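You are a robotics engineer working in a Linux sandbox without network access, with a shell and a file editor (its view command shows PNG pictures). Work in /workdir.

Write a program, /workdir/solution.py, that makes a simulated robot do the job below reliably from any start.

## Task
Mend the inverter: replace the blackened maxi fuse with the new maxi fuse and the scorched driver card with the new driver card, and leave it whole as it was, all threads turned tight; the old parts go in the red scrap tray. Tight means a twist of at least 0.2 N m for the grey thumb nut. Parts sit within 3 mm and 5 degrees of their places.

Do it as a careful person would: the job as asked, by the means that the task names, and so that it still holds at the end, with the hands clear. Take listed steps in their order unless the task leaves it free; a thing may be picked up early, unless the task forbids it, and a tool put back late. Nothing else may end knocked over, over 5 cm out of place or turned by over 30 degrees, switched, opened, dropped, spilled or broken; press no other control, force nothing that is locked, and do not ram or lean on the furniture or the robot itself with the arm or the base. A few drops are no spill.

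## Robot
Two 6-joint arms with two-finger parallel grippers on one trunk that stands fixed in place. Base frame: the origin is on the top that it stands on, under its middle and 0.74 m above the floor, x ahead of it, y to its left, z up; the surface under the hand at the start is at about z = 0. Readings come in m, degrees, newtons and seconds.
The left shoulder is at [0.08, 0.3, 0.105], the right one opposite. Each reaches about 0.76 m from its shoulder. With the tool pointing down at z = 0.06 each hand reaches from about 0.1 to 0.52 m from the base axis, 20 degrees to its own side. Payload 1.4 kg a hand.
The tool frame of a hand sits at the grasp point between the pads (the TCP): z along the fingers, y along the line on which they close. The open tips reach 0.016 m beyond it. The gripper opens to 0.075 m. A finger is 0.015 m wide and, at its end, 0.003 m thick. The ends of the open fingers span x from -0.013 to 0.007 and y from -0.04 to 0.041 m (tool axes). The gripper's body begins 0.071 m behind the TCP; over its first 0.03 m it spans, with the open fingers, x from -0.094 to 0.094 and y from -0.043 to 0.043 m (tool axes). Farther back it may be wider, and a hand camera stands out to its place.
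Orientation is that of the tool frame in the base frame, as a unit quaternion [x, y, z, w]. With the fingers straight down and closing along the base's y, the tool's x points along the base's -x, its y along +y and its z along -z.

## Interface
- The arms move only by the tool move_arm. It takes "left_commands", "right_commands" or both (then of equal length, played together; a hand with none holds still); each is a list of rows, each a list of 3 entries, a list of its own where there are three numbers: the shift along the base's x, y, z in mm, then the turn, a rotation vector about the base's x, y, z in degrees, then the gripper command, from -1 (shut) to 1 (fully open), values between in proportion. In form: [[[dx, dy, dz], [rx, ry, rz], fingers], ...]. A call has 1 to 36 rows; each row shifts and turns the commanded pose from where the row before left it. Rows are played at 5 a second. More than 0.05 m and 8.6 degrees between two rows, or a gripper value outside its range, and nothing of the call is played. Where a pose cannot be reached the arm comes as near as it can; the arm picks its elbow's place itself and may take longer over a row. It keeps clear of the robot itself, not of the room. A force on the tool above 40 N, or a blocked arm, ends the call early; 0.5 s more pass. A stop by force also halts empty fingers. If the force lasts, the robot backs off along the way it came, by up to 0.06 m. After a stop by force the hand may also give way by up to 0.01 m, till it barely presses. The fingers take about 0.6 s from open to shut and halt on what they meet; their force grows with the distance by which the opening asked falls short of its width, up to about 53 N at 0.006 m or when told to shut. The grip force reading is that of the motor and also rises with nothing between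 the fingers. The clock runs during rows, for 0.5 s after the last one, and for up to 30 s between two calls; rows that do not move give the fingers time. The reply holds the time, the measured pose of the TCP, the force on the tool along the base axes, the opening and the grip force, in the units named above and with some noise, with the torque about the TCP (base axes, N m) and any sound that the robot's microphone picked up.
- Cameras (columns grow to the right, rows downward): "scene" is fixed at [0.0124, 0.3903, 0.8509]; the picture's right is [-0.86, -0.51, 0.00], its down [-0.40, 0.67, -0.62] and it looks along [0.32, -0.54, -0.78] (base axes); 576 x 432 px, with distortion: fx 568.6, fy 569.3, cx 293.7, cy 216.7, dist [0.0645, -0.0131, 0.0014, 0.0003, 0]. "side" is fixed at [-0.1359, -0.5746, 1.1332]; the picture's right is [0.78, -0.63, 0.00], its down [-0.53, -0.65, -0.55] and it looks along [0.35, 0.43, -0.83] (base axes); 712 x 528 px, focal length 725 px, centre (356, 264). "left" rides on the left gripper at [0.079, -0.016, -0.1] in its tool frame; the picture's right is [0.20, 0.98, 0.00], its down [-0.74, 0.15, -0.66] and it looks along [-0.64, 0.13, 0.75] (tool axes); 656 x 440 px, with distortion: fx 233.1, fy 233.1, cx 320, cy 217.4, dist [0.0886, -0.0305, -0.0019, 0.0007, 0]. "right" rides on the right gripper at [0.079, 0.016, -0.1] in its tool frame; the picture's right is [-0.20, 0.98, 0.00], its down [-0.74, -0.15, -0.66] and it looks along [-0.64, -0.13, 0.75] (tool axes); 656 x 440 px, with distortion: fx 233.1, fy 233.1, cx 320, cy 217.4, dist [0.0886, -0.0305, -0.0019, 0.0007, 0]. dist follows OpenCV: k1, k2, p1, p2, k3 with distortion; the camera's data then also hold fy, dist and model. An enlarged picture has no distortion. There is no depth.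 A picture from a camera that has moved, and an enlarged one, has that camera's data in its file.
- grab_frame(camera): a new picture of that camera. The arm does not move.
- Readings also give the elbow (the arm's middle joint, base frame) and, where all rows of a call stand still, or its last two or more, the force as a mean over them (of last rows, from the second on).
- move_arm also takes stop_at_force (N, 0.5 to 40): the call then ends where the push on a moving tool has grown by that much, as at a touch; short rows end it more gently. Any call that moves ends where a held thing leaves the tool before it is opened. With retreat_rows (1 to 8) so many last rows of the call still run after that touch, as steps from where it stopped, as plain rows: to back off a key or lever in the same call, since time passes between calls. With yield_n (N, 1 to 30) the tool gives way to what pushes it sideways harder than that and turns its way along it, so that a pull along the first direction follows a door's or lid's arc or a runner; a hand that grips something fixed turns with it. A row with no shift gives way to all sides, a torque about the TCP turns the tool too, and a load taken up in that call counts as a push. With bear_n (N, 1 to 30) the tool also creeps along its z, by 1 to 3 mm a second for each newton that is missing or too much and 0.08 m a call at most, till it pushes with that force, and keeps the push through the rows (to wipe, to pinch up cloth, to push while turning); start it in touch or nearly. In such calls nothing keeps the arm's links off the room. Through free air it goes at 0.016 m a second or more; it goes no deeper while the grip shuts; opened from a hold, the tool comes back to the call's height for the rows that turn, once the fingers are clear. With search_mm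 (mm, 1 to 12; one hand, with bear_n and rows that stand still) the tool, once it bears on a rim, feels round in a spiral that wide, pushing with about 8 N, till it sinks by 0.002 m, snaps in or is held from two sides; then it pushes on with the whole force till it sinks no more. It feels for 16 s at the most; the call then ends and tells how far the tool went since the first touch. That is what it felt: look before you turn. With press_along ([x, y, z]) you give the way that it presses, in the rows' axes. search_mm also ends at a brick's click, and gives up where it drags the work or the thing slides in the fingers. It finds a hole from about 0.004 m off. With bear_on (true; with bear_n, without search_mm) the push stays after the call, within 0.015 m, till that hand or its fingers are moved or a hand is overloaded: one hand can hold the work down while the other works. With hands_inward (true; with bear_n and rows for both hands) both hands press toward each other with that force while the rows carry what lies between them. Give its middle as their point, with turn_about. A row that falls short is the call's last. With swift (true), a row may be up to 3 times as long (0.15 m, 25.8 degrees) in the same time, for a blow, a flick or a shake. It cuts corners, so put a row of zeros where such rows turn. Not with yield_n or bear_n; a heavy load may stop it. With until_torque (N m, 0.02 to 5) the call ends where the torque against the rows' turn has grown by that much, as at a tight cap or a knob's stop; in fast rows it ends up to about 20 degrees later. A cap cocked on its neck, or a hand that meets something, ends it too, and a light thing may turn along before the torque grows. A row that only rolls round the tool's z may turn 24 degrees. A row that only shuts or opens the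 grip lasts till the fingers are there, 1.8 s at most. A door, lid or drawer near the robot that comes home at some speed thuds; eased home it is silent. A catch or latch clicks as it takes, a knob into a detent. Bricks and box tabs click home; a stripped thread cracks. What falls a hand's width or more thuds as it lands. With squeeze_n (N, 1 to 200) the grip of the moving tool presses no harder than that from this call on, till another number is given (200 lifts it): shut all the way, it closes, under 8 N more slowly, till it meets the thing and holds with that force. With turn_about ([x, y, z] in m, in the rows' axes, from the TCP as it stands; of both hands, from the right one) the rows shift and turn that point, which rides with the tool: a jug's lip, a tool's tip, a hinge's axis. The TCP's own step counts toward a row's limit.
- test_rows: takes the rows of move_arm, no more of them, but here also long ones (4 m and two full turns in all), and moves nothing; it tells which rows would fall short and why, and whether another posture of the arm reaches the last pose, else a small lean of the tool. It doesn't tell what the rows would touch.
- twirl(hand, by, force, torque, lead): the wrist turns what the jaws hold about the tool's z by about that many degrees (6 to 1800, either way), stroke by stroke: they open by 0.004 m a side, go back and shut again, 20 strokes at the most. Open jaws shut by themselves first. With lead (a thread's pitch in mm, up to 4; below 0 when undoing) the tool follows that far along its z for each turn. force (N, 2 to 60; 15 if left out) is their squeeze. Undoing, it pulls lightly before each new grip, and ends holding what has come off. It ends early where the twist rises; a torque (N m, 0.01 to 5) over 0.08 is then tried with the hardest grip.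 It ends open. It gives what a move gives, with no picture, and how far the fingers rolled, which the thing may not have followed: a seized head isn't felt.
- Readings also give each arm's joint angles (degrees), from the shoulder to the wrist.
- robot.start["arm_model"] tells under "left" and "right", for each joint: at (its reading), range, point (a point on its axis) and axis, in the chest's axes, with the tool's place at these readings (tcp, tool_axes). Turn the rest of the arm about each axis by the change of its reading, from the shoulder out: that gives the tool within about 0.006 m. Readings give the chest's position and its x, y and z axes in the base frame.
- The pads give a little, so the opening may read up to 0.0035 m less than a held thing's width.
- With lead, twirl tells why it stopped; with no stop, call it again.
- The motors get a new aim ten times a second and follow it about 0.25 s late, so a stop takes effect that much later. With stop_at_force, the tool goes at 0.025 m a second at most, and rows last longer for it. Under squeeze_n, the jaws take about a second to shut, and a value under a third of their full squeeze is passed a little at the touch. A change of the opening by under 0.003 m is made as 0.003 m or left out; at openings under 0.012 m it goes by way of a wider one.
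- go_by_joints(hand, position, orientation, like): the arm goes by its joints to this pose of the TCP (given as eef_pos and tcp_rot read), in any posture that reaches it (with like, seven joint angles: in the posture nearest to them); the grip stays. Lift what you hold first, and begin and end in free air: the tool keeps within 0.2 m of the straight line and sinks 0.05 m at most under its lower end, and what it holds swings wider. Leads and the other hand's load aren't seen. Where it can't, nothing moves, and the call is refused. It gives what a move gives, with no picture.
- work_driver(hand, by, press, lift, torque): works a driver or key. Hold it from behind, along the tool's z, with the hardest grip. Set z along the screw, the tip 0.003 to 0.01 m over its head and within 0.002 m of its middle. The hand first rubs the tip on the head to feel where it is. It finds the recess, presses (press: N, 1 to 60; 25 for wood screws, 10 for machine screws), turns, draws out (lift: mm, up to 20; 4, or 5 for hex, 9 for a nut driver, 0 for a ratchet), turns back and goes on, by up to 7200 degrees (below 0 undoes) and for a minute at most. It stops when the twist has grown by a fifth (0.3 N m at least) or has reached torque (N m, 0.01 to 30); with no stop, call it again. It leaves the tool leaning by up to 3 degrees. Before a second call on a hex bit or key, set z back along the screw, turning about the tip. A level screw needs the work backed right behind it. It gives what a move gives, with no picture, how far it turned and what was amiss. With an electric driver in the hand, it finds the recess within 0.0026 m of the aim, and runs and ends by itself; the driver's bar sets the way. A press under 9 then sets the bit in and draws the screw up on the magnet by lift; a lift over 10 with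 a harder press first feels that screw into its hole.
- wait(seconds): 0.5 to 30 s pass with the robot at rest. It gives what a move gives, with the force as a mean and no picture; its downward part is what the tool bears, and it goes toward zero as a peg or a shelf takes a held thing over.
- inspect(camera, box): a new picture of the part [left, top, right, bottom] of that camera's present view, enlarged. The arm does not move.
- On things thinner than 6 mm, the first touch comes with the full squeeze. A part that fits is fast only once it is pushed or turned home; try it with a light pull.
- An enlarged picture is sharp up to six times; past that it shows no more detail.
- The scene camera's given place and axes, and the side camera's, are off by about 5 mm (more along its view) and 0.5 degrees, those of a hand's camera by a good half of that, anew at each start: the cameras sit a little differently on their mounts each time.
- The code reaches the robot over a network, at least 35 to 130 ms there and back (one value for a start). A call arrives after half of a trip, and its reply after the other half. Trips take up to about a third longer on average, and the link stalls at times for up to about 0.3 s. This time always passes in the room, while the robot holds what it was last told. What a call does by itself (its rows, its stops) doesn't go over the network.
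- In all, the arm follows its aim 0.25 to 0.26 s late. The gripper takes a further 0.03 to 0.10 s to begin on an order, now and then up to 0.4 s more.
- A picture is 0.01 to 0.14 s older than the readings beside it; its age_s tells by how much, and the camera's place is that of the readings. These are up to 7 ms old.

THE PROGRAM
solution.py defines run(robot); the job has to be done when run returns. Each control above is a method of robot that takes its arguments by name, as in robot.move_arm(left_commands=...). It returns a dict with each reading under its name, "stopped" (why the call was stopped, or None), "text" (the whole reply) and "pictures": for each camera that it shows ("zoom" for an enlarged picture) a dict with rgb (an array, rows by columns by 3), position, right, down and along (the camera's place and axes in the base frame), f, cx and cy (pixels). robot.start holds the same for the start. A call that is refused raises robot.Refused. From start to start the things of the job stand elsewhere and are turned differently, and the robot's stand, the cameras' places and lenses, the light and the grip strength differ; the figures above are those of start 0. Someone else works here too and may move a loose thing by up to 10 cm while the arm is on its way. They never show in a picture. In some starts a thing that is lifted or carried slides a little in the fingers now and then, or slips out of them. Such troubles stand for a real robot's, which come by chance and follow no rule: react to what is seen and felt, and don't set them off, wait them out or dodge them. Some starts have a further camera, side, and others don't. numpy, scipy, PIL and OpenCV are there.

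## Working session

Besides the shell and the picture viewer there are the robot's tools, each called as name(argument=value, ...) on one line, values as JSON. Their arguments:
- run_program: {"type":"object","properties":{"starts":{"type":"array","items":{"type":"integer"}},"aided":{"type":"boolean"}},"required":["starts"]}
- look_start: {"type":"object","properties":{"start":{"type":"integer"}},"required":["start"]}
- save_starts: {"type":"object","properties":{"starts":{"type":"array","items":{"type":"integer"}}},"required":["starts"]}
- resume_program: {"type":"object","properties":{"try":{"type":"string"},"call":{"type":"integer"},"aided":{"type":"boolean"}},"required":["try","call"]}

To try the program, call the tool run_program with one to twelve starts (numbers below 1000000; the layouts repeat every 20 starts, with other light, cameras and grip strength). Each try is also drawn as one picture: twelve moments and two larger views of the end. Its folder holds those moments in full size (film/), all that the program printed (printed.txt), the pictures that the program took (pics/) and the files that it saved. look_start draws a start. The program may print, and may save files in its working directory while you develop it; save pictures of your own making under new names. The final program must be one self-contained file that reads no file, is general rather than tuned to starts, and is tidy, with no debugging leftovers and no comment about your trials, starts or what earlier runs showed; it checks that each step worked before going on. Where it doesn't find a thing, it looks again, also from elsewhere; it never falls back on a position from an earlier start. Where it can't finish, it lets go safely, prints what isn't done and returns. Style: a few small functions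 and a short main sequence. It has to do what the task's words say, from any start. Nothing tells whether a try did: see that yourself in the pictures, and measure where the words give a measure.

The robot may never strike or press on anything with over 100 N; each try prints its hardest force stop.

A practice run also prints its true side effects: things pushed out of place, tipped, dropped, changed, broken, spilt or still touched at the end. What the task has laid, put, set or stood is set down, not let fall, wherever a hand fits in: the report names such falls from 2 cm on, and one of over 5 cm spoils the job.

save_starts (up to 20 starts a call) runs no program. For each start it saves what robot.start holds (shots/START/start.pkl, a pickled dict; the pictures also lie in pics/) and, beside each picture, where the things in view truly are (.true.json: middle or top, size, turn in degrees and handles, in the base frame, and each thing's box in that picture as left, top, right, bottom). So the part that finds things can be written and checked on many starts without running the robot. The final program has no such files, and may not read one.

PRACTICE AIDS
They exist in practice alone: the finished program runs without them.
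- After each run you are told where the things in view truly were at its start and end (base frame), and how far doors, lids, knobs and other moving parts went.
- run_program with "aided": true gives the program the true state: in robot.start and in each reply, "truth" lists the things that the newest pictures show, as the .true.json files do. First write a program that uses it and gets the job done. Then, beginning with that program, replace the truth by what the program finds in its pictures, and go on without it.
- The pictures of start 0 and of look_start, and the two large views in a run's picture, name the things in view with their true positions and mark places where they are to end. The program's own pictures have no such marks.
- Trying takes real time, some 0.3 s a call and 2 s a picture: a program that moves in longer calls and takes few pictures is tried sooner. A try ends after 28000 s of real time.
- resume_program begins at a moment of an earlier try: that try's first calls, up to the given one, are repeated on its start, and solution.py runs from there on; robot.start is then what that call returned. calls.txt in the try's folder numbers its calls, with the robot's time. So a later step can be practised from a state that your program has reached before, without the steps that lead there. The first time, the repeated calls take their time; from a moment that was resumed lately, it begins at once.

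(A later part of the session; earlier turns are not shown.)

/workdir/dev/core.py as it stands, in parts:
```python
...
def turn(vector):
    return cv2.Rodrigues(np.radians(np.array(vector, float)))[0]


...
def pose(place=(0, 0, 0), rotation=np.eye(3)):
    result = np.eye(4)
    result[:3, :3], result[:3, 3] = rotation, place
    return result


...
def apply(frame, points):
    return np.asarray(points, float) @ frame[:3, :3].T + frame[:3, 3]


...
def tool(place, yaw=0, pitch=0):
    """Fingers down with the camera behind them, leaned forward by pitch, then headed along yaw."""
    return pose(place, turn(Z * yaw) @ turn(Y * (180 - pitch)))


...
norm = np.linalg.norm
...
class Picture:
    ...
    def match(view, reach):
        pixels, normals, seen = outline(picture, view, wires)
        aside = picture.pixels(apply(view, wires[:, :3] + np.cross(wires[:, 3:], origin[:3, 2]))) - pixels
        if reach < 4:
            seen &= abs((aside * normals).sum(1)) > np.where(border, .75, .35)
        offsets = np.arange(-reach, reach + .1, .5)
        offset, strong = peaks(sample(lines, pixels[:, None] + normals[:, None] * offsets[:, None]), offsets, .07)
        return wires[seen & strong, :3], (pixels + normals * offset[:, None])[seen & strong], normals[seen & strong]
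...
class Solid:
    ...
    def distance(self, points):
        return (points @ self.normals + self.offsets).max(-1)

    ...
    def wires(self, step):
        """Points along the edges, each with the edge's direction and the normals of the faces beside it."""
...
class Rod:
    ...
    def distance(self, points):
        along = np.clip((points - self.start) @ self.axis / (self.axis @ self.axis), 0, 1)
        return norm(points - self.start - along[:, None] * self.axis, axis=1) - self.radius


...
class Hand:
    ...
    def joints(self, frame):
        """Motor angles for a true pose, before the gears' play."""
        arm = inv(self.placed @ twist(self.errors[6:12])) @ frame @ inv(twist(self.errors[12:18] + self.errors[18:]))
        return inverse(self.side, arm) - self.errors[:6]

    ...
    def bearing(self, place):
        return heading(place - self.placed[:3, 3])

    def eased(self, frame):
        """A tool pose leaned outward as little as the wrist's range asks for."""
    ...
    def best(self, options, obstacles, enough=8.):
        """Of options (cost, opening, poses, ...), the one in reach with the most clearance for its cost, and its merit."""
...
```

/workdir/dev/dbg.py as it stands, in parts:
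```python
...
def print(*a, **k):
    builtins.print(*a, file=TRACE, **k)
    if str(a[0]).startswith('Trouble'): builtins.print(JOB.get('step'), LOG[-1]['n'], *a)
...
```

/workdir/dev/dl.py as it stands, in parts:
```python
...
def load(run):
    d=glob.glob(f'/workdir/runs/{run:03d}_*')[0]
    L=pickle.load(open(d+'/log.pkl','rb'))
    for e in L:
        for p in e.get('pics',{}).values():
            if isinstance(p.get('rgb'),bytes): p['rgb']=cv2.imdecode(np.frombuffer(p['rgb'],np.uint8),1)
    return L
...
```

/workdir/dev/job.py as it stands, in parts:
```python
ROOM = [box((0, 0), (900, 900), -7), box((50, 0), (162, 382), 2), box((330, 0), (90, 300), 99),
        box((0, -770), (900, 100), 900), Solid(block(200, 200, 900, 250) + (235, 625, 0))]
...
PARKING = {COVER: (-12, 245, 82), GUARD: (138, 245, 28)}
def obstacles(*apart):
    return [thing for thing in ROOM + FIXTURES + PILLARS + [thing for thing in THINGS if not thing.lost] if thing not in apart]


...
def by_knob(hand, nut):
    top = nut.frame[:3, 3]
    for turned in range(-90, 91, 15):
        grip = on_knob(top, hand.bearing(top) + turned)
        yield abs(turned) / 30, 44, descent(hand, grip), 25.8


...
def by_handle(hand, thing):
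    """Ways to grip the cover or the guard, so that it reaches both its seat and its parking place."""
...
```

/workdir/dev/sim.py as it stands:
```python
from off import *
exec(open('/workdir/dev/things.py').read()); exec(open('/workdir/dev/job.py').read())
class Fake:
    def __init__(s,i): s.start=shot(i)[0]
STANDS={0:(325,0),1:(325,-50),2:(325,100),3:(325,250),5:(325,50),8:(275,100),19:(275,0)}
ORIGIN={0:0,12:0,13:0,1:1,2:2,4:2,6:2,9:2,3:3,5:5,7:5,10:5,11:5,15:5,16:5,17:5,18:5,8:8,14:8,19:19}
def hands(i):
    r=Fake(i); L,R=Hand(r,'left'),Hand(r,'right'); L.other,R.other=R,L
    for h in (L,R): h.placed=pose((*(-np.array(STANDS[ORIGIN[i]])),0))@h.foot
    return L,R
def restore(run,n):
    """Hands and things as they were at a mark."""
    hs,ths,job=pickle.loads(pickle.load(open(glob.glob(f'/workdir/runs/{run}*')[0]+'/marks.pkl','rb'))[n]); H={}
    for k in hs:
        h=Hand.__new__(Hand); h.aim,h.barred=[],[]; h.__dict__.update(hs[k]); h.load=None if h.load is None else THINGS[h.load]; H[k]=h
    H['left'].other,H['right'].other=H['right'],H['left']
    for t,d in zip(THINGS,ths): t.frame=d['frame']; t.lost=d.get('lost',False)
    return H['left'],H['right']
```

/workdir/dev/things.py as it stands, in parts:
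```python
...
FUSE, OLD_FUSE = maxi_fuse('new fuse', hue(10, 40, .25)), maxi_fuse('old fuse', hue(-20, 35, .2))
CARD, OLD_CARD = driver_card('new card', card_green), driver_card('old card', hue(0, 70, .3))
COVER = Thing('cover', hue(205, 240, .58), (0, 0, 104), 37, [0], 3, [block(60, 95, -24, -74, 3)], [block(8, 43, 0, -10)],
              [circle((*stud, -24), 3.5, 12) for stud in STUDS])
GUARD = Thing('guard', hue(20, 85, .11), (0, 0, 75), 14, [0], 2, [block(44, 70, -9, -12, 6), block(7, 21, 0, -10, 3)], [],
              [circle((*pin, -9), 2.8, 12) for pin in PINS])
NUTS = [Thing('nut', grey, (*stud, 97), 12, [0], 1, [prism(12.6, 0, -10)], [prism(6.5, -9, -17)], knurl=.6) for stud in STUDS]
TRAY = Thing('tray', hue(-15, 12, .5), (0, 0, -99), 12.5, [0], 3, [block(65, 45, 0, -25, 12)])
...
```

```bash
cd /workdir && cat > /tmp/tw.py <<'E'
import re,glob,sys
for run in sorted(sum((glob.glob(f'/workdir/runs/{p}_*') for p in sys.argv[1:]),[])):
    out=[];on=0
    for l in open(run+'/trace.txt'):
        if '==== mark' in l:
            if on and out: print(run[-2:],''.join(out))
            on='tighten' in l; out=[]
        m=re.match(r'\d+ jaws (\d+) .* ([\d.]+)$',l)
        if on and m and m[1] in('20','23'): out.append(' [%s:'%round(float(m[2])) if m[1]=='20' else ' |')
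        m=re.match(r'\d+ twist (\S+)',l)
        if on and m: out.append(' %d'%round(100*float(m[1])))
E
python3 /tmp/tw.py 033 | sed 's/ | /|/g' | cut -c1-220
```

```text
41 |6|5|7|10|5|9|9|8|24 [34: 25 30 36 34 40 40 44 50 51 55
41 |10|9|7|8|7|8|5|5|6|22 [35: 42 47 48 45 49 45 45 39 43 45
41 |6|11|10|10|8|8|8|10|41 [35: 29 43 47 47 38 39 36 42 42 48
41 |10|9|7|8|8|13|11|8|30 [35: 31 40 31 34 36 40 45 45 53 55
45 |8|9|7|7|9|10|7|10|25 [32: 32 42 40 47 47 50 52 56 55 47
45 |9|6|6|5|8|8|6|8|9|32 [32: 43 47 39 33 29 35 36 46 48 49
45 |9|9|10|8|11|8|10|5|18 [32: 35 37 40 45 48 48 54 50 50 42
45 |8|7|8|8|8|9|10|7|23 [32: 28 36 37 44 45 45 52 50 55 56
47 |9|10|9|6|9|11|11|9|30 [29: 33 34 31 35 34 38 45 45 47 50
47 |7|7|8|10|10|10|7|8|9|31 [30: 40 44 45 51 46 41 39 40 37 32|19 [30: 31 32 39 47 50 56 53 39 42 34 |
47 |14 [30: 39 38 42 33 37 38 38 45 40 52
47 |9|6|7|7|11|12|8|10|15|16 [30: 33 45 48 49 55 50 39 38 41 38|26 [30: 34 29 32 38 36 45 45 51 45 43
47 |5|6|9|6|7|9|11|8|9|14|21 [30: 29 35 43 48 43 51 53 50 45 43
54 |10|11|8|10|7|12|8|8|32 [49: 43 49 54 54 57 62
54 |10|13|12|7|13|9|10|13|41 [50: 43 52 58 58 64
54 |11|10|10|11|11|8|16|14|31 [50: 42 52 56 61 54 45 60 63
54 |8|7|9|11|12|4|9|9|36 [50: 42 47 53 47 43 47 50 53 58 62
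56 |8|9|5|8|7|7|9|10|20 [35: 29 38 42 44 49 50 47 36 43 39
56 |9|7|10|8|8|9|7|9|25 [30: 38 43 46 52 52 53 44 44 45 37|28 [35: 35 33 30 34 44 44 47 50 46 45
56 |12|15|8|12|9|8|10|10|21 [30: 25 33 34 39 42 46 47 51 50 45
57 |9|5|9|6|10|6|8|10|24 [35: 31 36 33 31 39 40 43 45 50 49
57 |12|8|9|8|4|9|8|6|37 [35: 34 38 41 38 40 43 38 34 38 35|25 [35: 32 42 48 52 53 57 50 43 44 39
57 |9|14|10|9|9|9|10|8|22 [35: 36 37 43 42 47 52 48 54 60 62
57 |10|10|2|6|11|10|7|10|8|25 [35: 31 32 33 35 45 47 50 52 56 61
58 |6|7|8|8|9|7|6|8|23 [34: 24 40 46 45 45 52 52 55 47 48
58 |9|9|6|9|6|6|12|6|34 [33: 37 49 46 52 55 56 46 45 44 43
58 |7|7|10|10|12|13|10|10|25 [34: 32 44 48 48 49 48 48 55 53 44
58 |5|8|10|3|7|5|10|7|7|5|8|34 [34: 38 48 43 40 38 35 34 31 39 45
59 |8|9|13|11|7|10|8|9|11|30 [32: 32 33 34 32 39 38 44 47 52 55
59 |6|12|8|8|12|9|9|8|7|26 [32: 30 43 50 50 49 53 58 51 47 44
59 |11|10|12|10|8|7|10|8|21 [31: 32 39 42 48 43 50 47 51 53 47
59 |8|10|10|4|9|8|12|8|38 [32: 31 41 37 39 39 33 42 47 46 52
60 |5|9|13|8|8|8|10|9|23 [31: 35 46 48 48 54 52 54 59 44 44
60 |7|10|8|8|10|7|7|10|12|32 [31: 41 54 55 54 45 47 38 38 31 39
60 |10|8|6|8|9|7|6|8|25 [32: 41 48 48 52 52 51 49 41 42 40
60 |7|8|8|9|5|2|7|7|7|6|29 [31: 39 45 45 48 56 52 47 47 40 40
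62 |7|9|10|7|9|9|10|9|23 [34: 23 32 31 32 36 39 40 44 46 44
62 |13|7|6|5|8|9|7|9|20 [34: 41 43 46 48 46 49 53 42 43 42
62 |7|6|6|6|9|8|6|9|22 [34: 37 40 46 44 46 50 51 54 51 45
62 |10|8|8|7|9|5|8|10|9|29 [34: 28 31 39 45 49 54 57 53 53 51
63 |9|10|7|12|9|9|11|8|24 [33: 28 33 32 42 41 41 46 50 51 53
63 |12|14|8|8|10|10|15|12|25 [33: 28 37 41 43 44 51 54 51 46 43
63 |10|12|5|9|15|10|8|5|21 [33: 25 35 40 37 45 46 47 41 49 45
63 |9|9|9|8|11|8|9|9|35 [33: 36 43 44 44 40 36 31 33 35 39
64 |6|11|11|9|8|8|6|10|32 [42: 30 35 41 34 37 32 34 30 36 38|31 [33: 26 35 37 43 52 54 59 51 45 37|43 [37: 34 32 34 38 40 43 51 55 59 49
64 |10|12|11|10|9|8|8|11|8|16 [37: 39 47 43 37 37 37 41 44 46 55
64 |9|11|9|8|12|9|11|7|31 [42: 28 41 34 35 37 40 46 48 56 55
64 |5|6|10|8|10|10|11|6|9|9|39 [32: 44 40 43 40 43 44 48 51 58 56
```

```bash
cd /workdir && grep -l "left the tool" runs/*/trace.txt | while read f; do echo $f; grep -B3 -A1 "left the tool" $f | sed 's/ lag \[[^]]*\]//; s/  */ /g' | cut -c1-130; done | head -60; cat dev/jumps.py
```

```text
runs/029_start41/trace.txt
352 jaws 0 l p[ -0.7 1.5 102.8] F [ 4.7 -4.2 0.9] w 15.7 59.6
353 fix l 54 [ 0.5 0.1 0.3 0. -0. 0. ]
354 seen cover 0.79 [ -1. -0. 105.1 0.1 -0.4 -0.1] change [ 0.2 -0.7 0.4] [ 0.1 0.2 -0.1]
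355 !! move_arm stopped in row 15 (left hand): the held thing left the tool; the commanded pose is now the measured one
Trouble: the left arm was stopped on its way.
runs/030_start41/trace.txt
1449 twist 0.24 r p[-50.6 -87.9 100. ] F [3.8 4. 3.3] w 25.0 34.2
1451 jaws 44 r p[-50.7 -88. 99.7] F [1.6 0.8 0.5] w 43.9 0.1
1452 jaws 23 r p[-50.7 -87.9 99.7] F [0.5 1.1 1.9] w 25.2 13.9
1453 !! move_arm stopped in row 10 (right hand): the held thing left the tool; the commanded pose is now the measured one
Trouble: the right arm was stopped on its way.
runs/030_start47/trace.txt
1509 glide r p[ 51.6 -87.3 103. ] e[-1.1 -0.2 3.3][ 0.2 -0.3 0.1] F [0.6 0.1 3.2] w 43.7 0.1
1512 settle True r p[ 53.5 -86.2 101.1] e[0.7 0.9 1.3][ 0.2 -0.2 0. ] F [-7.5 -5.2 -3.7] w 43.7 0.0
1513 jaws 23 r p[ 52.2 -87.3 101.1] F [-7.2 -5.6 0.4] w 25.5 12.9
1514 !! move_arm stopped in row 13 (right hand): the held thing left the tool; the commanded pose is now the measured one
Trouble: the right arm was stopped on its way.
--
1528 glide r p[ 49.6 -86.7 98.4] e[-3.2 0.4 -1.3][-0.3 0.3 0.2] F [-1.9 -2.9 0. ] w 43.7 0.1
1531 settle True r p[ 53.7 -86.6 99.7] e[ 0.9 0.4 -0.1][ 0.1 -0.1 0.2] F [5.6 4.2 2.8] w 43.7 0.1
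1532 jaws 23 r p[ 52.4 -88.4 99.8] F [3.9 3.8 0.5] w 25.2 12.4
1533 !! move_arm stopped in row 10 (right hand): the held thing left the tool; the commanded pose is now the measured one
Trouble: the right arm was stopped on its way.
runs/033_start41/trace.txt
840 jaws 0 l p[-20.1 247.9 81.3] F [ 0.1 -0.2 4.2] w 15.7 58.9
841 fix l 132 [-0.3 -0.2 0.1 0. -0. -0. ]
842 seen cover 0.82 [-20.6 247.6 82.7 0. -0.2 0.2] change [-0.3 0.3 -0.1] [0.1 0.1 0. ]
843 !! move_arm stopped in row 13 (left hand): the held thing left the tool; the commanded pose is now the measured one
Trouble: the cover has slipped from the fingers.
runs/033_start47/trace.txt
1249 twist 0.34 l p[50.9 84.8 97.7] F [ 4.8 -2.2 3. ] w 24.8 30.4
1251 jaws 44 l p[51.4 84.7 96.5] F [ 3.2 -1.1 2.4] w 44.1 0.4
1252 jaws 23 l p[53.8 88.5 96.8] F [3.4 0.1 1.7] w 25.5 14.6
1253 !! move_arm stopped in row 7 (left hand): the held thing left the tool; the commanded pose is now the measured one
Trouble: the left arm was stopped on its way.
import sys,glob,pickle,numpy as np,re,bisect
# usage: jumps.py RUN [mm] [lines] : things that moved with no hand near, or moved in the hand (static moments only)
np.set_printoptions(precision=0,suppress=True,linewidth=200); N=np.linalg.norm
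for d in sorted(glob.glob(f'/workdir/runs/{sys.argv[1]}*')):
    L=pickle.load(open(d+'/log.pkl','rb')); M=pickle.load(open(d+'/marks.pkl','rb')); ks=sorted(M); S=[pickle.loads(M[k])[2].get('step') for k in ks]
    o=pickle.loads(M[max(M)])[2].get('origin',np.zeros(3)); last={}; out=[]
    for e,nx in zip(L,L[1:]):
        if not e.get('truth') or len(e['hands'])<2 or e['call']!='move_arm': continue
        rows=next(v for k,v in e['kw'].items() if 'commands' in k); static=not any(rows[-1][0]) and not any(rows[-1][1])
        H={k:(h['true'],h['width'],e[k+'_finger_force']) for k,h in nx['hands'].items()}; nuts=[t for t in e['truth'] if 'nut' in t['name']]
        for t in e['truth']:
            name=t['name'][-12:]
            if 'nut' in name:
                if len(nuts)<4: continue
                name='nut%d'%[id(x) for x in nuts].index(id(t))
            p=1000*np.array(t.get('centre',t.get('top')))-o; k=min(H,key=lambda k:N(H[k][0][:3,3]-p)); rel=H[k][0][:3,:3].T@(p-H[k][0][:3,3]); held=N(rel)<45 and H[k][2]>20
            if held and not static: continue
            if name in last:
                n0,q,k0,rel0,held0,t0=last[name]; head=f'  {n0}-{e["n"]} s{S[bisect.bisect(ks,e["n"])-1]} {name}'
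                if held and held0 and k==k0 and N(rel-rel0)>float((sys.argv+[3])[2]) and N(p-q)>15: out.append(f'{head} SLID {rel0}->{rel} at {p} tilt {t.get("tilt")}')
                elif not held and not held0 and N(p-q)>3: out.append(f'{head} MOVED {q}->{p} yaw {t0["yaw"]:.0f}->{t["yaw"]:.0f} tilt {t0.get("tilt")}->{t.get("tilt")} hand {N(rel0):.0f},{N(rel):.0f}')
                elif held0 and not held and N(p-q)>10: out.append(f'{head} FELL {q}->{p} tilt {t0.get("tilt")}->{t.get("tilt")} w {H[k0][1]:.0f}')
            last[name]=(e['n'],p,k,rel,held,t)
    print(d[14:]); print('\n'.join(out[:int((sys.argv+[3,12])[3] if len(sys.argv)>3 else 12)]))
```

```bash
cd /workdir && python3 dev/jumps.py 033 4 8 2>&1 | cut -c1-170 | head -90
```

```text
033_start41
  132-134 s2 nut0 SLID [-2.  1. 13.]->[0. 1. 9.] at [119.  87. 133.] tilt 1
  476-476 s7  driver card MOVED [ -64. -298.   12.]->[-22. -24.  41.] yaw -106->-90 tilt 80->0 hand 245,314
  476-477 s7  driver card MOVED [-22. -24.  41.]->[ -64. -298.   12.] yaw -90->-106 tilt 0->80 hand 314,245
  477-477 s7  driver card MOVED [ -64. -298.   12.]->[-22. -24.  41.] yaw -106->-90 tilt 80->0 hand 245,316
  477-478 s7  driver card MOVED [-22. -24.  41.]->[ -64. -298.   12.] yaw -90->-106 tilt 0->80 hand 316,245
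  478-478 s7  driver card MOVED [ -64. -298.   12.]->[-22. -24.  41.] yaw -106->-90 tilt 80->0 hand 245,315
  478-479 s7  driver card MOVED [-22. -24.  41.]->[ -64. -298.   12.] yaw -90->-106 tilt 0->80 hand 315,245
  479-479 s7  driver card MOVED [ -64. -298.   12.]->[-22. -24.  41.] yaw -106->-90 tilt 80->0 hand 245,315
033_start45
  415-415 s7  driver card MOVED [ -91. -297.   12.]->[-22. -24.  41.] yaw 167->-90 tilt 80->0 hand 199,315
  415-416 s7  driver card MOVED [-22. -24.  41.]->[ -91. -297.   12.] yaw -90->167 tilt 0->80 hand 315,199
  416-416 s7  driver card MOVED [ -91. -297.   12.]->[-22. -24.  41.] yaw 167->-90 tilt 80->0 hand 199,316
  416-417 s7  driver card MOVED [-22. -24.  41.]->[ -91. -297.   12.] yaw -90->167 tilt 0->80 hand 316,199
  417-417 s7  driver card MOVED [ -91. -297.   12.]->[-22. -24.  41.] yaw 167->-90 tilt 80->0 hand 199,314
  417-418 s7  driver card MOVED [-22. -24.  41.]->[ -91. -297.   12.] yaw -90->167 tilt 0->80 hand 314,199
  418-418 s7  driver card MOVED [ -91. -297.   12.]->[-22. -24.  41.] yaw 167->-90 tilt 80->0 hand 199,314
  418-419 s8  driver card MOVED [-22. -24.  41.]->[ -91. -297.   12.] yaw -90->167 tilt 0->80 hand 314,199
033_start47
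  459-459 s7  driver card MOVED [ -10. -231.   12.]->[-22. -24.  41.] yaw -63->-90 tilt 80->0 hand 264,314
  459-460 s7  driver card MOVED [-22. -24.  41.]->[ -10. -231.   12.] yaw -90->-63 tilt 0->80 hand 314,264
  460-460 s7  driver card MOVED [ -10. -231.   12.]->[-22. -24.  41.] yaw -63->-90 tilt 80->0 hand 264,314
  460-461 s8  driver card MOVED [-22. -24.  41.]->[ -10. -231.   12.] yaw -90->-63 tilt 0->80 hand 314,264
  461-461 s8  driver card MOVED [ -10. -231.   12.]->[-22. -24.  41.] yaw -63->-90 tilt 80->0 hand 264,329
  461-462 s8  driver card MOVED [-22. -24.  41.]->[ -10. -231.   12.] yaw -90->-63 tilt 0->80 hand 329,264
  462-462 s8  driver card MOVED [ -10. -231.   12.]->[-22. -24.  41.] yaw -63->-90 tilt 80->0 hand 264,331
  462-463 s8  driver card MOVED [-22. -24.  41.]->[ -10. -231.   12.] yaw -90->-63 tilt 0->80 hand 331,147
033_start54
  390-390 s7  driver card MOVED [ -12. -246.   12.]->[-22. -24.  41.] yaw -111->-90 tilt 80->0 hand 238,313
  390-391 s7  driver card MOVED [-22. -24.  41.]->[ -12. -246.   12.] yaw -90->-111 tilt 0->80 hand 313,238
  391-391 s7  driver card MOVED [ -12. -246.   12.]->[-22. -24.  41.] yaw -111->-90 tilt 80->0 hand 238,313
  391-392 s7  driver card MOVED [-22. -24.  41.]->[ -12. -246.   12.] yaw -90->-111 tilt 0->80 hand 313,238
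  392-392 s7  driver card MOVED [ -12. -246.   12.]->[-22. -24.  41.] yaw -111->-90 tilt 80->0 hand 238,313
  392-393 s7  driver card MOVED [-22. -24.  41.]->[ -12. -246.   12.] yaw -90->-111 tilt 0->80 hand 313,238
  393-393 s7  driver card MOVED [ -12. -246.   12.]->[-22. -24.  41.] yaw -111->-90 tilt 80->0 hand 238,313
  393-394 s8  driver card MOVED [-22. -24.  41.]->[ -12. -246.   12.] yaw -90->-111 tilt 0->80 hand 313,238
033_start56
  119-121 s2 nut0 SLID [-1. -1. 12.]->[ 0.  2. 11.] at [120.  89. 126.] tilt 0
  444-444 s7  driver card MOVED [ -64. -336.   12.]->[-22. -24.  41.] yaw -164->-90 tilt 80->0 hand 174,315
  444-445 s7  driver card MOVED [-22. -24.  41.]->[ -64. -336.   12.] yaw -90->-164 tilt 0->80 hand 315,174
  445-445 s7  driver card MOVED [ -64. -336.   12.]->[-22. -24.  41.] yaw -164->-90 tilt 80->0 hand 174,313
  445-446 s7  driver card MOVED [-22. -24.  41.]->[ -64. -336.   12.] yaw -90->-164 tilt 0->80 hand 313,174
  446-446 s7  driver card MOVED [ -64. -336.   12.]->[-22. -24.  41.] yaw -164->-90 tilt 80->0 hand 174,315
  446-447 s7  driver card MOVED [-22. -24.  41.]->[ -64. -336.   12.] yaw -90->-164 tilt 0->80 hand 315,174
  447-447 s7  driver card MOVED [ -64. -336.   12.]->[-22. -24.  41.] yaw -164->-90 tilt 80->0 hand 174,316
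033_start57
  430-430 s7  driver card MOVED [ -90. -310.   12.]->[-22. -24.  41.] yaw -115->-90 tilt 80->0 hand 190,317
  430-431 s7  driver card MOVED [-22. -24.  41.]->[ -90. -310.   12.] yaw -90->-115 tilt 0->80 hand 317,190
  431-431 s7  driver card MOVED [ -90. -310.   12.]->[-22. -24.  41.] yaw -115->-90 tilt 80->0 hand 190,316
  431-432 s7  driver card MOVED [-22. -24.  41.]->[ -90. -310.   12.] yaw -90->-115 tilt 0->80 hand 316,190
  432-432 s7  driver card MOVED [ -90. -310.   12.]->[-22. -24.  41.] yaw -115->-90 tilt 80->0 hand 190,315
  432-433 s7  driver card MOVED [-22. -24.  41.]->[ -90. -310.   12.] yaw -90->-115 tilt 0->80 hand 315,190
  433-433 s7  driver card MOVED [ -90. -310.   12.]->[-22. -24.  41.] yaw -115->-90 tilt 80->0 hand 190,315
  433-434 s8  driver card MOVED [-22. -24.  41.]->[ -90. -310.   12.] yaw -90->-115 tilt 0->80 hand 315,190
033_start58
  38-39 s1 ew maxi fuse MOVED [-131. -183.    7.]->[-144. -234.    4.] yaw -116->-34 tilt 98->90 hand 130,94
  39-43 s1 ew maxi fuse MOVED [-144. -234.    4.]->[-152. -268.    5.] yaw -34->-33 tilt 90->90 hand 94,157
  418-418 s7  driver card MOVED [ -96. -287.   12.]->[-22. -24.  41.] yaw 57->-90 tilt 80->0 hand 205,312
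  418-419 s7  driver card MOVED [-22. -24.  41.]->[ -96. -287.   12.] yaw -90->57 tilt 0->80 hand 312,205
  419-419 s7  driver card MOVED [ -96. -287.   12.]->[-22. -24.  41.] yaw 57->-90 tilt 80->0 hand 205,313
  419-420 s8  driver card MOVED [-22. -24.  41.]->[ -96. -287.   12.] yaw -90->57 tilt 0->80 hand 313,205
  420-420 s8  driver card MOVED [ -96. -287.   12.]->[-22. -24.  41.] yaw 57->-90 tilt 80->0 hand 205,326
  420-421 s8  driver card MOVED [-22. -24.  41.]->[ -96. -287.   12.] yaw -90->57 tilt 0->80 hand 326,205
033_start59
  411-411 s7  driver card MOVED [-117. -228.   11.]->[-22. -24.  41.] yaw -120->-90 tilt 94->0 hand 259,315
  411-412 s7  driver card MOVED [-22. -24.  41.]->[-117. -228.   11.] yaw -90->-120 tilt 0->94 hand 315,259
  412-412 s7  driver card MOVED [-117. -228.   11.]->[-22. -24.  41.] yaw -120->-90 tilt 94->0 hand 259,314
  412-413 s7  driver card MOVED [-22. -24.  41.]->[-117. -228.   11.] yaw -90->-120 tilt 0->94 hand 314,259
  413-413 s7  driver card MOVED [-117. -228.   11.]->[-22. -24.  41.] yaw -120->-90 tilt 94->0 hand 259,312
  413-414 s8  driver card MOVED [-22. -24.  41.]->[-117. -228.   11.] yaw -90->-120 tilt 0->94 hand 312,259
  414-414 s8  driver card MOVED [-117. -228.   11.]->[-22. -24.  41.] yaw -120->-90 tilt 94->0 hand 259,327
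  414-415 s8  driver card MOVED [-22. -24.  41.]->[-117. -228.   11.] yaw -90->-120 tilt 0->94 hand 327,259
033_start60
  479-479 s7  driver card MOVED [-145. -297.    7.]->[-22. -24.  41.] yaw 59->-90 tilt 78->0 hand 205,311
  479-480 s7  driver card MOVED [-22. -24.  41.]->[-145. -297.    7.] yaw -90->59 tilt 0->78 hand 311,205
  480-480 s7  driver card MOVED [-145. -297.    7.]->[-22. -24.  41.] yaw 59->-90 tilt 78->0 hand 205,313
  480-481 s7  driver card MOVED [-22. -24.  41.]->[-145. -297.    7.] yaw -90->59 tilt 0->78 hand 313,205
  481-481 s7  driver card MOVED [-145. -297.    7.]->[-22. -24.  41.] yaw 59->-90 tilt 78->0 hand 205,313
  481-482 s7  driver card MOVED [-22. -24.  41.]->[-145. -297.    7.] yaw -90->59 tilt 0->78 hand 313,205
  482-482 s7  driver card MOVED [-145. -297.    7.]->[-22. -24.  41.] yaw 59->-90 tilt 78->0 hand 205,312
  482-483 s7  driver card MOVED [-22. -24.  41.]->[-145. -297.    7.] yaw -90->59 tilt 0->78 hand 312,205
033_start62
  121-123 s2 nut0 SLID [ 0. -2. 12.]->[-1.  2. 12.] at [116.  85. 125.] tilt 0
  202-204 s3 nut1 SLID [ 1. -2. 11.]->[ 1.  2. 11.] at [116.  29. 126.] tilt 0
  285-287 s4 nut2 FELL [-48. -93. 111.]->[ 145. -105.   95.] tilt 1->7 w 25
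  397-398 s5 verter guard MOVED [ 0.  0. 69.]->[ 3.  0. 71.] yaw -90->-90 tilt 0->2 hand 107,106
  397-398 s5 verter cover MOVED [ 0.  0. 67.]->[ 3.  0. 69.] yaw -90->-90 tilt 0->2 hand 107,106
  410-412 s5 nut3 FELL [  73. -107.  122.]->[174. -73.  92.] tilt 7->4 w 25
  469-469 s7  driver card MOVED [ -67. -318.   12.]->[-21. -25.  41.] yaw 12->-90 tilt 80->0 hand 185,312
  469-470 s7  driver card MOVED [-21. -25.  41.]->[ -67. -318.   12.] yaw -90->12 tilt 0->80 hand 312,185
```

```bash
cd /workdir && sed -i "s/name=t\['name'\]\[-12:\]/name=t['name'][:3]+t['name'][-6:]/" dev/jumps.py && python3 dev/jumps.py 033 4 14 2>&1 | grep -v "nut. SLID.* tilt [01]$" | cut -c1-140 | head -90
```

```text
033_start41
  506-507 s8 blai fuse SLID [ 3. -1. 21.]->[ 1.  1. 18.] at [  0.   0. 117.] tilt 14
  513-516 s8 blai fuse SLID [-0.  1. 20.]->[ 0. -3. 21.] at [  95. -223.  109.] tilt 49
  525-526 s8 blai fuse MOVED [  98. -228.   19.]->[ 101. -241.   17.] yaw -168->-174 tilt 66->90 hand 20,112
  646-647 s10 scor card MOVED [  73. -177.   28.]->[  73. -182.   16.] yaw 173->171 tilt 39->80 hand 23,125
  886-888 s13 inv cover SLID [10. -1. 36.]->[10. -1. 41.] at [ -5.   0. 133.] tilt 1
033_start45
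  470-471 s8 blai fuse FELL [  36. -203.   51.]->[  48. -207.   17.] tilt 30->90 w 26
  584-585 s10 scor card MOVED [  32. -242.   26.]->[  32. -249.   16.] yaw -178->-180 tilt 46->80 hand 25,124
  674-675 s13 inv cover MOVED [-20. 246.  45.]->[ 26. 219.  45.] yaw -90->-89 tilt 0->0 hand 94,82
033_start47
  497-499 s8 blai fuse SLID [-0.  1. 18.]->[-4. -4. 16.] at [  86. -215.  137.] tilt 29
  499-502 s8 blai fuse SLID [-4. -4. 16.]->[ 1.  0. 21.] at [  83. -189.  137.] tilt 34
  503-506 s8 blai fuse SLID [-0. -0. 23.]->[-4.  3. 20.] at [  86. -185.   36.] tilt 29
  514-515 s8 blai fuse MOVED [  83. -186.   24.]->[  98. -184.   17.] yaw -75->-63 tilt 47->90 hand 22,130
  520-521 s9 newi fuse MOVED [-207. -132.    5.]->[-175.  -75.    5.] yaw 138->139 tilt 90->90 hand 134,84
  676-677 s10 scor card MOVED [  73. -234.   28.]->[  69. -228.   16.] yaw -142->-141 tilt 38->80 hand 22,120
033_start54
  438-439 s8 blai fuse MOVED [  51. -199.   22.]->[  44. -205.   17.] yaw -62->-67 tilt 53->90 hand 20,117
  455-457 s9 newi fuse SLID [12.  8. 12.]->[13.  3. 10.] at [ -98. -147.  122.] tilt 61
  534-538 s10 scor card SLID [-1. -1. 20.]->[ 2. -1. 24.] at [ 113. -201.  129.] tilt 27
  545-546 s10 scor card MOVED [ 114. -202.   25.]->[ 115. -209.   16.] yaw -162->-156 tilt 49->80 hand 28,124
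  558-560 s11 newr card SLID [-8. -1. 20.]->[-5.  5. 20.] at [ -15. -293.  119.] tilt 80
  576-578 s11 newr card SLID [12. -0. 11.]->[21.  4.  5.] at [ -97. -158.  119.] tilt 61
033_start56
  502-503 s8 blai fuse MOVED [  59. -185.   18.]->[  55. -193.   17.] yaw -27->-26 tilt 73->90 hand 22,115
  539-541 s9 newi fuse SLID [ 1. -4. 16.]->[ 4. -1. 14.] at [-153.  -97.  125.] tilt 61
  627-629 s10 scor card SLID [-1. -6. 18.]->[ 9. -1. 20.] at [  81. -203.  113.] tilt 38
  638-639 s10 scor card MOVED [ 107. -211.   27.]->[ 107. -218.   16.] yaw -176->-177 tilt 43->80 hand 24,119
  1150-1151 s17 nut3 MOVED [114. -33.  17.]->[147.  51.  17.] yaw 175->152 tilt 0->0 hand 122,102
033_start57
  479-480 s8 blai fuse MOVED [  31. -175.   25.]->[  43. -172.   17.] yaw -78->-78 tilt 40->90 hand 23,131
  509-511 s9 newi fuse SLID [ 3. -3. 18.]->[ 6. -1. 14.] at [-152.  -94.  125.] tilt 61
  599-600 s10 scor card MOVED [  66. -205.   28.]->[  67. -211.   16.] yaw -172->-173 tilt 38->80 hand 25,121
033_start58
  38-39 s1 newi fuse MOVED [-131. -183.    7.]->[-144. -234.    4.] yaw -116->-34 tilt 98->90 hand 130,94
  39-43 s1 newi fuse MOVED [-144. -234.    4.]->[-152. -268.    5.] yaw -34->-33 tilt 90->90 hand 94,157
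  444-446 s8 blai fuse SLID [ 2.  1. 18.]->[-14.  15.   2.] at [ 0.  9. 87.] tilt 10
  446-448 s8 blai fuse SLID [-14.  15.   2.]->[ 4. -2. 17.] at [-12.  20.  94.] tilt 6
  450-452 s8 blai fuse SLID [ 3. -1. 16.]->[ 1.  1. 21.] at [  37. -222.  118.] tilt 27
  462-463 s8 blai fuse FELL [  38. -201.   42.]->[  43. -190.   17.] tilt 30->90 w 26
  476-478 s9 newi fuse SLID [11.  2. 13.]->[14. -1. 13.] at [-174. -158.  122.] tilt 90
  596-597 s10 scor card MOVED [  32. -241.   28.]->[  33. -249.   16.] yaw -178->-179 tilt 40->80 hand 23,124
033_start59
  465-466 s8 blai fuse MOVED [  34. -175.   23.]->[  27. -186.   17.] yaw -37->-29 tilt 51->90 hand 23,126
  614-615 s10 scor card MOVED [  87. -173.   26.]->[  87. -179.   16.] yaw -171->-173 tilt 47->80 hand 24,120
033_start60
  535-536 s8 blai fuse FELL [  50. -177.   38.]->[  53. -178.   25.] tilt 34->41 w 26
  536-537 s8 blai fuse MOVED [  53. -178.   25.]->[  47. -185.   17.] yaw -33->-31 tilt 41->90 hand 26,114
  731-732 s10 scor card MOVED [  85. -202.   26.]->[  87. -210.   16.] yaw -170->-172 tilt 47->80 hand 21,123
  801-804 s11 newr card SLID [ 2. -4. 24.]->[ 4.  0. 24.] at [-20. -23. 116.] tilt 0
033_start62
  285-287 s4 nut2 FELL [-48. -93. 111.]->[ 145. -105.   95.] tilt 1->7 w 25
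  397-398 s5 inv guard MOVED [ 0.  0. 69.]->[ 3.  0. 71.] yaw -90->-90 tilt 0->2 hand 107,106
  397-398 s5 inv cover MOVED [ 0.  0. 67.]->[ 3.  0. 69.] yaw -90->-90 tilt 0->2 hand 107,106
  410-412 s5 nut3 FELL [  73. -107.  122.]->[174. -73.  92.] tilt 7->4 w 25
  499-500 s8 blai fuse SLID [ 1. -1. 20.]->[ 1.  2. 17.] at [10.  9. 91.] tilt 12
  505-507 s8 blai fuse SLID [ 1.  2. 17.]->[15. 15. 36.] at [  69. -183.   96.] tilt 9
  507-510 s8 blai fuse SLID [15. 15. 36.]->[ -7. -10.  11.] at [  74. -220.  130.] tilt 29
  510-511 s8 blai fuse SLID [ -7. -10.  11.]->[-1.  2. 20.] at [  67. -214.   35.] tilt 28
  521-522 s8 blai fuse FELL [  61. -214.   29.]->[  61. -218.   17.] tilt 29->90 w 26
  901-902 s10 scor card MOVED [  57. -143.   26.]->[  52. -140.   16.] yaw -125->-125 tilt 45->80 hand 25,120
033_start63
  274-276 s4 nut2 SLID [-1. -1. 12.]->[13.  1. 25.] at [ 122. -254.  111.] tilt 2
  459-460 s8 blai fuse MOVED [  15. -168.   22.]->[  21. -160.   17.] yaw -32->-34 tilt 56->90 hand 22,123
  610-611 s10 scor card FELL [  76. -169.   40.]->[  75. -167.   30.] tilt 23->29 w 29
  611-612 s10 scor card MOVED [  75. -167.   30.]->[  77. -169.   16.] yaw -142->-147 tilt 29->80 hand 29,118
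033_start64
  279-281 s4 nut2 SLID [-3. -3. 14.]->[-0.  1. 16.] at [ 124. -111.  119.] tilt 5
  518-519 s8 blai fuse MOVED [  41. -160.   18.]->[  45. -155.   17.] yaw -45->-45 tilt 72->90 hand 21,117
  654-655 s10 scor card SLID [ 3. -3. 18.]->[ 9. -1. 20.] at [  16. -187.  116.] tilt 39
  665-666 s10 scor card MOVED [  13. -211.   29.]->[  16. -218.   16.] yaw -160->-167 tilt 34->80 hand 24,123
```

```bash
cd /workdir && export PYTHONPATH=$PYTHONPATH:/workdir/dev && cat > /tmp/mv.py <<'E'
from sim import *
import sys
rng=np.random.default_rng(1)
def free(thing,frame):
    pts=apply(frame,thing.wires[::4,:3]); pts=pts[pts[:,2]>1]
    return min(o.distance(pts).min() for o in obstacles(thing,*ROOM[:2]))>3 and -330<frame[0,3]<230
for lay in STANDS:
    L,R=hands(lay); L.other,R.other=R,L
    for h in (L,R):
        foot=h.placed[:3,3]; aside=max(0,h.side*foot[1]+(440 if h.side>0 else 285)); place=foot+(max(205**2-aside**2,70**2)**.5,-h.side*aside,45)
        h.q=h.joints(h.eased(tool(place,h.bearing(place),10)))
    TRAY.frame=pose((32,-215,33)); FUSE.frame=FUSE.seat; CARD.frame=CARD.seat; OLD_FUSE.lost=OLD_CARD.lost=True
    for n,y in zip(NUTS,(84,28,-84,-28)): n.frame=pose((118,y,25))
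    out=[]
    for thing in (GUARD,COVER):
        COVER.frame=pose(PARKING[COVER]); GUARD.frame=pose(PARKING[GUARD]) if thing is GUARD else GUARD.seat
        base=thing.frame; bad=[]; n=0
        for a in range(0,360,20):
            for d in (55,95):
                f=pose(base[:3,3]+d*turn(Z*a)@X,turn(Z*rng.uniform(-20,20))); thing.frame=base
                if not free(thing,f): continue
                thing.frame=f; n+=1
                if L.best(by_handle(L,thing),obstacles(thing),6)[0] is None: bad.append((a,d))
        thing.frame=base; out.append(f'{thing.name} {len(bad)}/{n} {bad}')
    COVER.frame=COVER.seat; GUARD.frame=GUARD.seat
    for k,nut in enumerate(NUTS):
        base=nut.frame; H=min((L,R),key=lambda h:norm(nut.seat[:3,3]-h.placed[:3,3])); n=0; bad=[]; none=[]
        for a in range(0,360,20):
            for d in (55,95):
                f=pose(base[:3,3]+d*turn(Z*a)@X); nut.frame=base
                if not free(nut,f): continue
                nut.frame=f; n+=1
                if H.best(by_knob(H,nut),obstacles(nut),6)[0] is None:
                    bad.append((a,d))
                    if H.other.best(by_knob(H.other,nut),obstacles(nut),6)[0] is None: none.append(f[:2,3].round().astype(int).tolist())
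        nut.frame=nut.seat; out.append(f'nut{k}{H.name[0]} {len(bad)}/{n} neither {none}')
    print(lay,STANDS[lay]); print('   '+'\n   '.join(out))
E
python3 /tmp/mv.py | cut -c1-250
```

```text
0 (325, 0)
   guard 0/13 []
   cover 0/17 []
   nut0l 5/22 neither [[213, 84], [207, 116], [90, 36], [191, 23], [207, 52]]
   nut1l 6/20 neither [[213, 28], [207, 60], [90, -20], [191, -33], [207, -4]]
   nut2r 6/22 neither [[213, -84], [207, -52], [191, -23], [91, -36], [29, -116], [207, -116]]
   nut3r 7/24 neither [[213, -28], [207, 4], [191, 33], [91, 20], [207, -60]]
1 (325, -50)
   guard 0/14 []
   cover 0/16 []
   nut0l 6/22 neither [[213, 84], [207, 116], [90, 36], [191, 23], [207, 52]]
   nut1l 11/20 neither [[213, 28], [207, 60], [191, 89], [90, -20], [207, -4]]
   nut2r 5/22 neither [[213, -84], [207, -52], [91, -36], [29, -116], [207, -116]]
   nut3r 5/24 neither [[213, -28], [207, 4], [191, 33], [91, 20], [207, -60]]
2 (325, 100)
   guard 0/13 []
   cover 5/17 [(40, 55), (60, 95), (120, 55), (140, 55), (140, 95)]
   nut0l 4/22 neither [[213, 84], [207, 116], [90, 36], [207, 52]]
   nut1l 4/20 neither [[213, 28], [207, 60], [90, -20], [207, -4]]
   nut2l 6/22 neither [[213, -84], [207, -52], [91, -36], [29, -116], [207, -116]]
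   nut3l 5/24 neither [[213, -28], [207, 4], [91, 20], [191, -89], [207, -60]]
3 (325, 250)
   guard 2/12 [(60, 95), (100, 95)]
   cover 17/17 [(40, 55), (60, 55), (60, 95), (80, 55), (80, 95), (100, 55), (100, 95), (120, 55), (120, 95), (140, 55), (140, 95), (160, 55), (160, 95), (180, 55), (180, 95), (200, 55), (200, 95)]
   nut0l 4/22 neither [[213, 84], [207, 116], [90, 36], [207, 52]]
   nut1l 4/20 neither [[213, 28], [207, 60], [90, -20], [207, -4]]
   nut2l 5/22 neither [[213, -84], [207, -52], [91, -36], [29, -116], [207, -116]]
   nut3l 4/24 neither [[213, -28], [207, 4], [91, 20], [207, -60]]
5 (325, 50)
   guard 0/12 []
   cover 2/18 [(80, 95), (120, 95)]
   nut0l 4/22 neither [[213, 84], [207, 116], [90, 36], [207, 52]]
   nut1l 5/20 neither [[213, 28], [207, 60], [90, -20], [191, -33], [207, -4]]
   nut2r 8/22 neither [[213, -84], [207, -52], [191, -23], [91, -36], [29, -116], [207, -116]]
   nut3r 14/24 neither [[213, -28], [207, 4], [91, 20], [191, -89], [207, -60]]
8 (275, 100)
   guard 0/13 []
   cover 9/17 [(60, 95), (80, 95), (100, 55), (100, 95), (120, 95), (140, 95), (160, 95), (180, 95), (200, 95)]
   nut0l 4/22 neither [[213, 84], [207, 116], [90, 36], [207, 52]]
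   nut1l 4/20 neither [[213, 28], [207, 60], [90, -20], [207, -4]]
   nut2l 5/22 neither [[213, -84], [207, -52], [91, -36], [29, -116], [207, -116]]
   nut3l 4/24 neither [[213, -28], [207, 4], [91, 20], [207, -60]]
19 (275, 0)
   guard 0/12 []
   cover 3/17 [(140, 95), (160, 95), (180, 95)]
   nut0l 4/22 neither [[213, 84], [207, 116], [90, 36], [207, 52]]
   nut1l 4/20 neither [[213, 28], [207, 60], [90, -20], [207, -4]]
   nut2r 5/22 neither [[213, -84], [207, -52], [91, -36], [29, -116], [207, -116]]
   nut3r 4/24 neither [[213, -28], [207, 4], [91, 20], [207, -60]]
```

```bash
cd /workdir && cat > dev/slides.py <<'E'
import sys,glob,pickle,numpy as np,bisect
# usage: slides.py RUN... : slides of held things between still pictures
np.set_printoptions(precision=0,suppress=True,linewidth=200); N=np.linalg.norm
for d in sorted(sum((glob.glob(f'/workdir/runs/{a}*') for a in sys.argv[1:]),[])):
    L=pickle.load(open(d+'/log.pkl','rb')); M=pickle.load(open(d+'/marks.pkl','rb')); ks=sorted(M); S=[pickle.loads(M[k])[2].get('step') for k in ks]
    o=pickle.loads(M[max(M)])[2].get('origin',np.zeros(3)); last={}; out=[]; grip={}; n=0
    for e in L:
        for k in ('left','right'):
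            if k+'_finger_force' in e:
                grip[k]=e[k+'_finger_force']
                if grip[k]<20: last.pop(k,None)
        if e['call'] not in('grab_frame','inspect') or not e.get('truth') or len(e['hands'])<2: continue
        for k,h in e['hands'].items():
            if grip.get(k,0)<20: continue
            T=h['true']; c=[(N(p-T[:3,3]),p,t) for t in e['truth'] for p in [1000*np.array(t.get('centre',t.get('top')))-o] if 'chassis' not in t['name'] and 'scrap' not in t['name']]
            if not c: continue
            dist,p,t=min(c,key=lambda x:x[0])
            if dist>45: continue
            rel=T[:3,:3].T@(p-T[:3,3]); n+=1
            if k in last and last[k][2]==t['name'] and N(rel-last[k][1])>4: out.append(f"{last[k][0]}-{e['n']} s{S[bisect.bisect(ks,e['n'])-1]} {t['name'][:3]}{t['name'][-5:]} {rel-last[k][1]}")
            last[k]=(e['n'],rel,t['name'])
    print(d[14:],n,'; '.join(out)[:400])
E
python3 dev/slides.py 029 030 033 | sed 's/  */ /g'
```

```text
029_start40 54 
029_start41 10 
029_start42 76 
029_start43 99 114-115 s2 greb nut [ 4. -3. -3.]
029_start44 0 
029_start48 6 
029_start49 8 
029_start50 62 474-475 s8 bla fuse [-1. -5. -3.]
030_start40 82 386-387 s6 invcover [ 2. 3. -3.]
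030_start41 82 118-119 s2 greb nut [ 4. -1. 3.]; 388-389 s6 invcover [ 1. 1. -4.]
030_start44 78 118-119 s2 greb nut [ 1. -3. -2.]; 485-489 s9 new fuse [10. -1. -3.]; 489-507 s9 new fuse [-12. 1. 2.]
030_start45 12 
030_start46 68 
030_start47 72 479-480 s8 bla fuse [2. 3. 3.]; 480-483 s8 bla fuse [ 1. -4. 0.]; 605-609 s10 sco card [2. 0. 4.]
030_start51 76 457-458 s8 bla fuse [-3. -6. -2.]
030_start52 68 
030_start53 72 
030_start54 64 630-631 s11 new card [-5. 0. 0.]
030_start55 80 124-125 s2 greb nut [ 1. -5. -0.]
030_start56 174 
033_start41 84 447-448 s6 invcover [ 2. 1. -4.]; 885-890 s13 invcover [2. 0. 5.]
033_start45 68 464-465 s8 bla fuse [-3. -2. -5.]
033_start47 106 500-501 s8 bla fuse [3. 3. 3.]
033_start54 72 536-540 s10 sco card [ 4. -0. 4.]
033_start56 77 418-419 s6 invcover [ 4. 2. -1.]
033_start57 74 
033_start58 78 457-458 s8 bla fuse [-2. -1. -4.]
033_start59 92 
033_start60 92 
033_start62 116 414-415 s5 greb nut [ 6. -0. 4.]; 508-509 s8 bla fuse [-4. -3. -5.]; 509-512 s8 bla fuse [-10. -9. -10.]; 512-513 s8 bla fuse [ 2. -2. -3.]
033_start63 102 126-127 s2 greb nut [ 3. 1. -2.]; 627-628 s11 new card [ 2. 4. -1.]
033_start64 76 125-126 s2 greb nut [ 1. -4. -1.]; 507-511 s8 bla fuse [2. 2. 3.]; 989-991 s15 greb nut [ 3. -1. 3.]
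```

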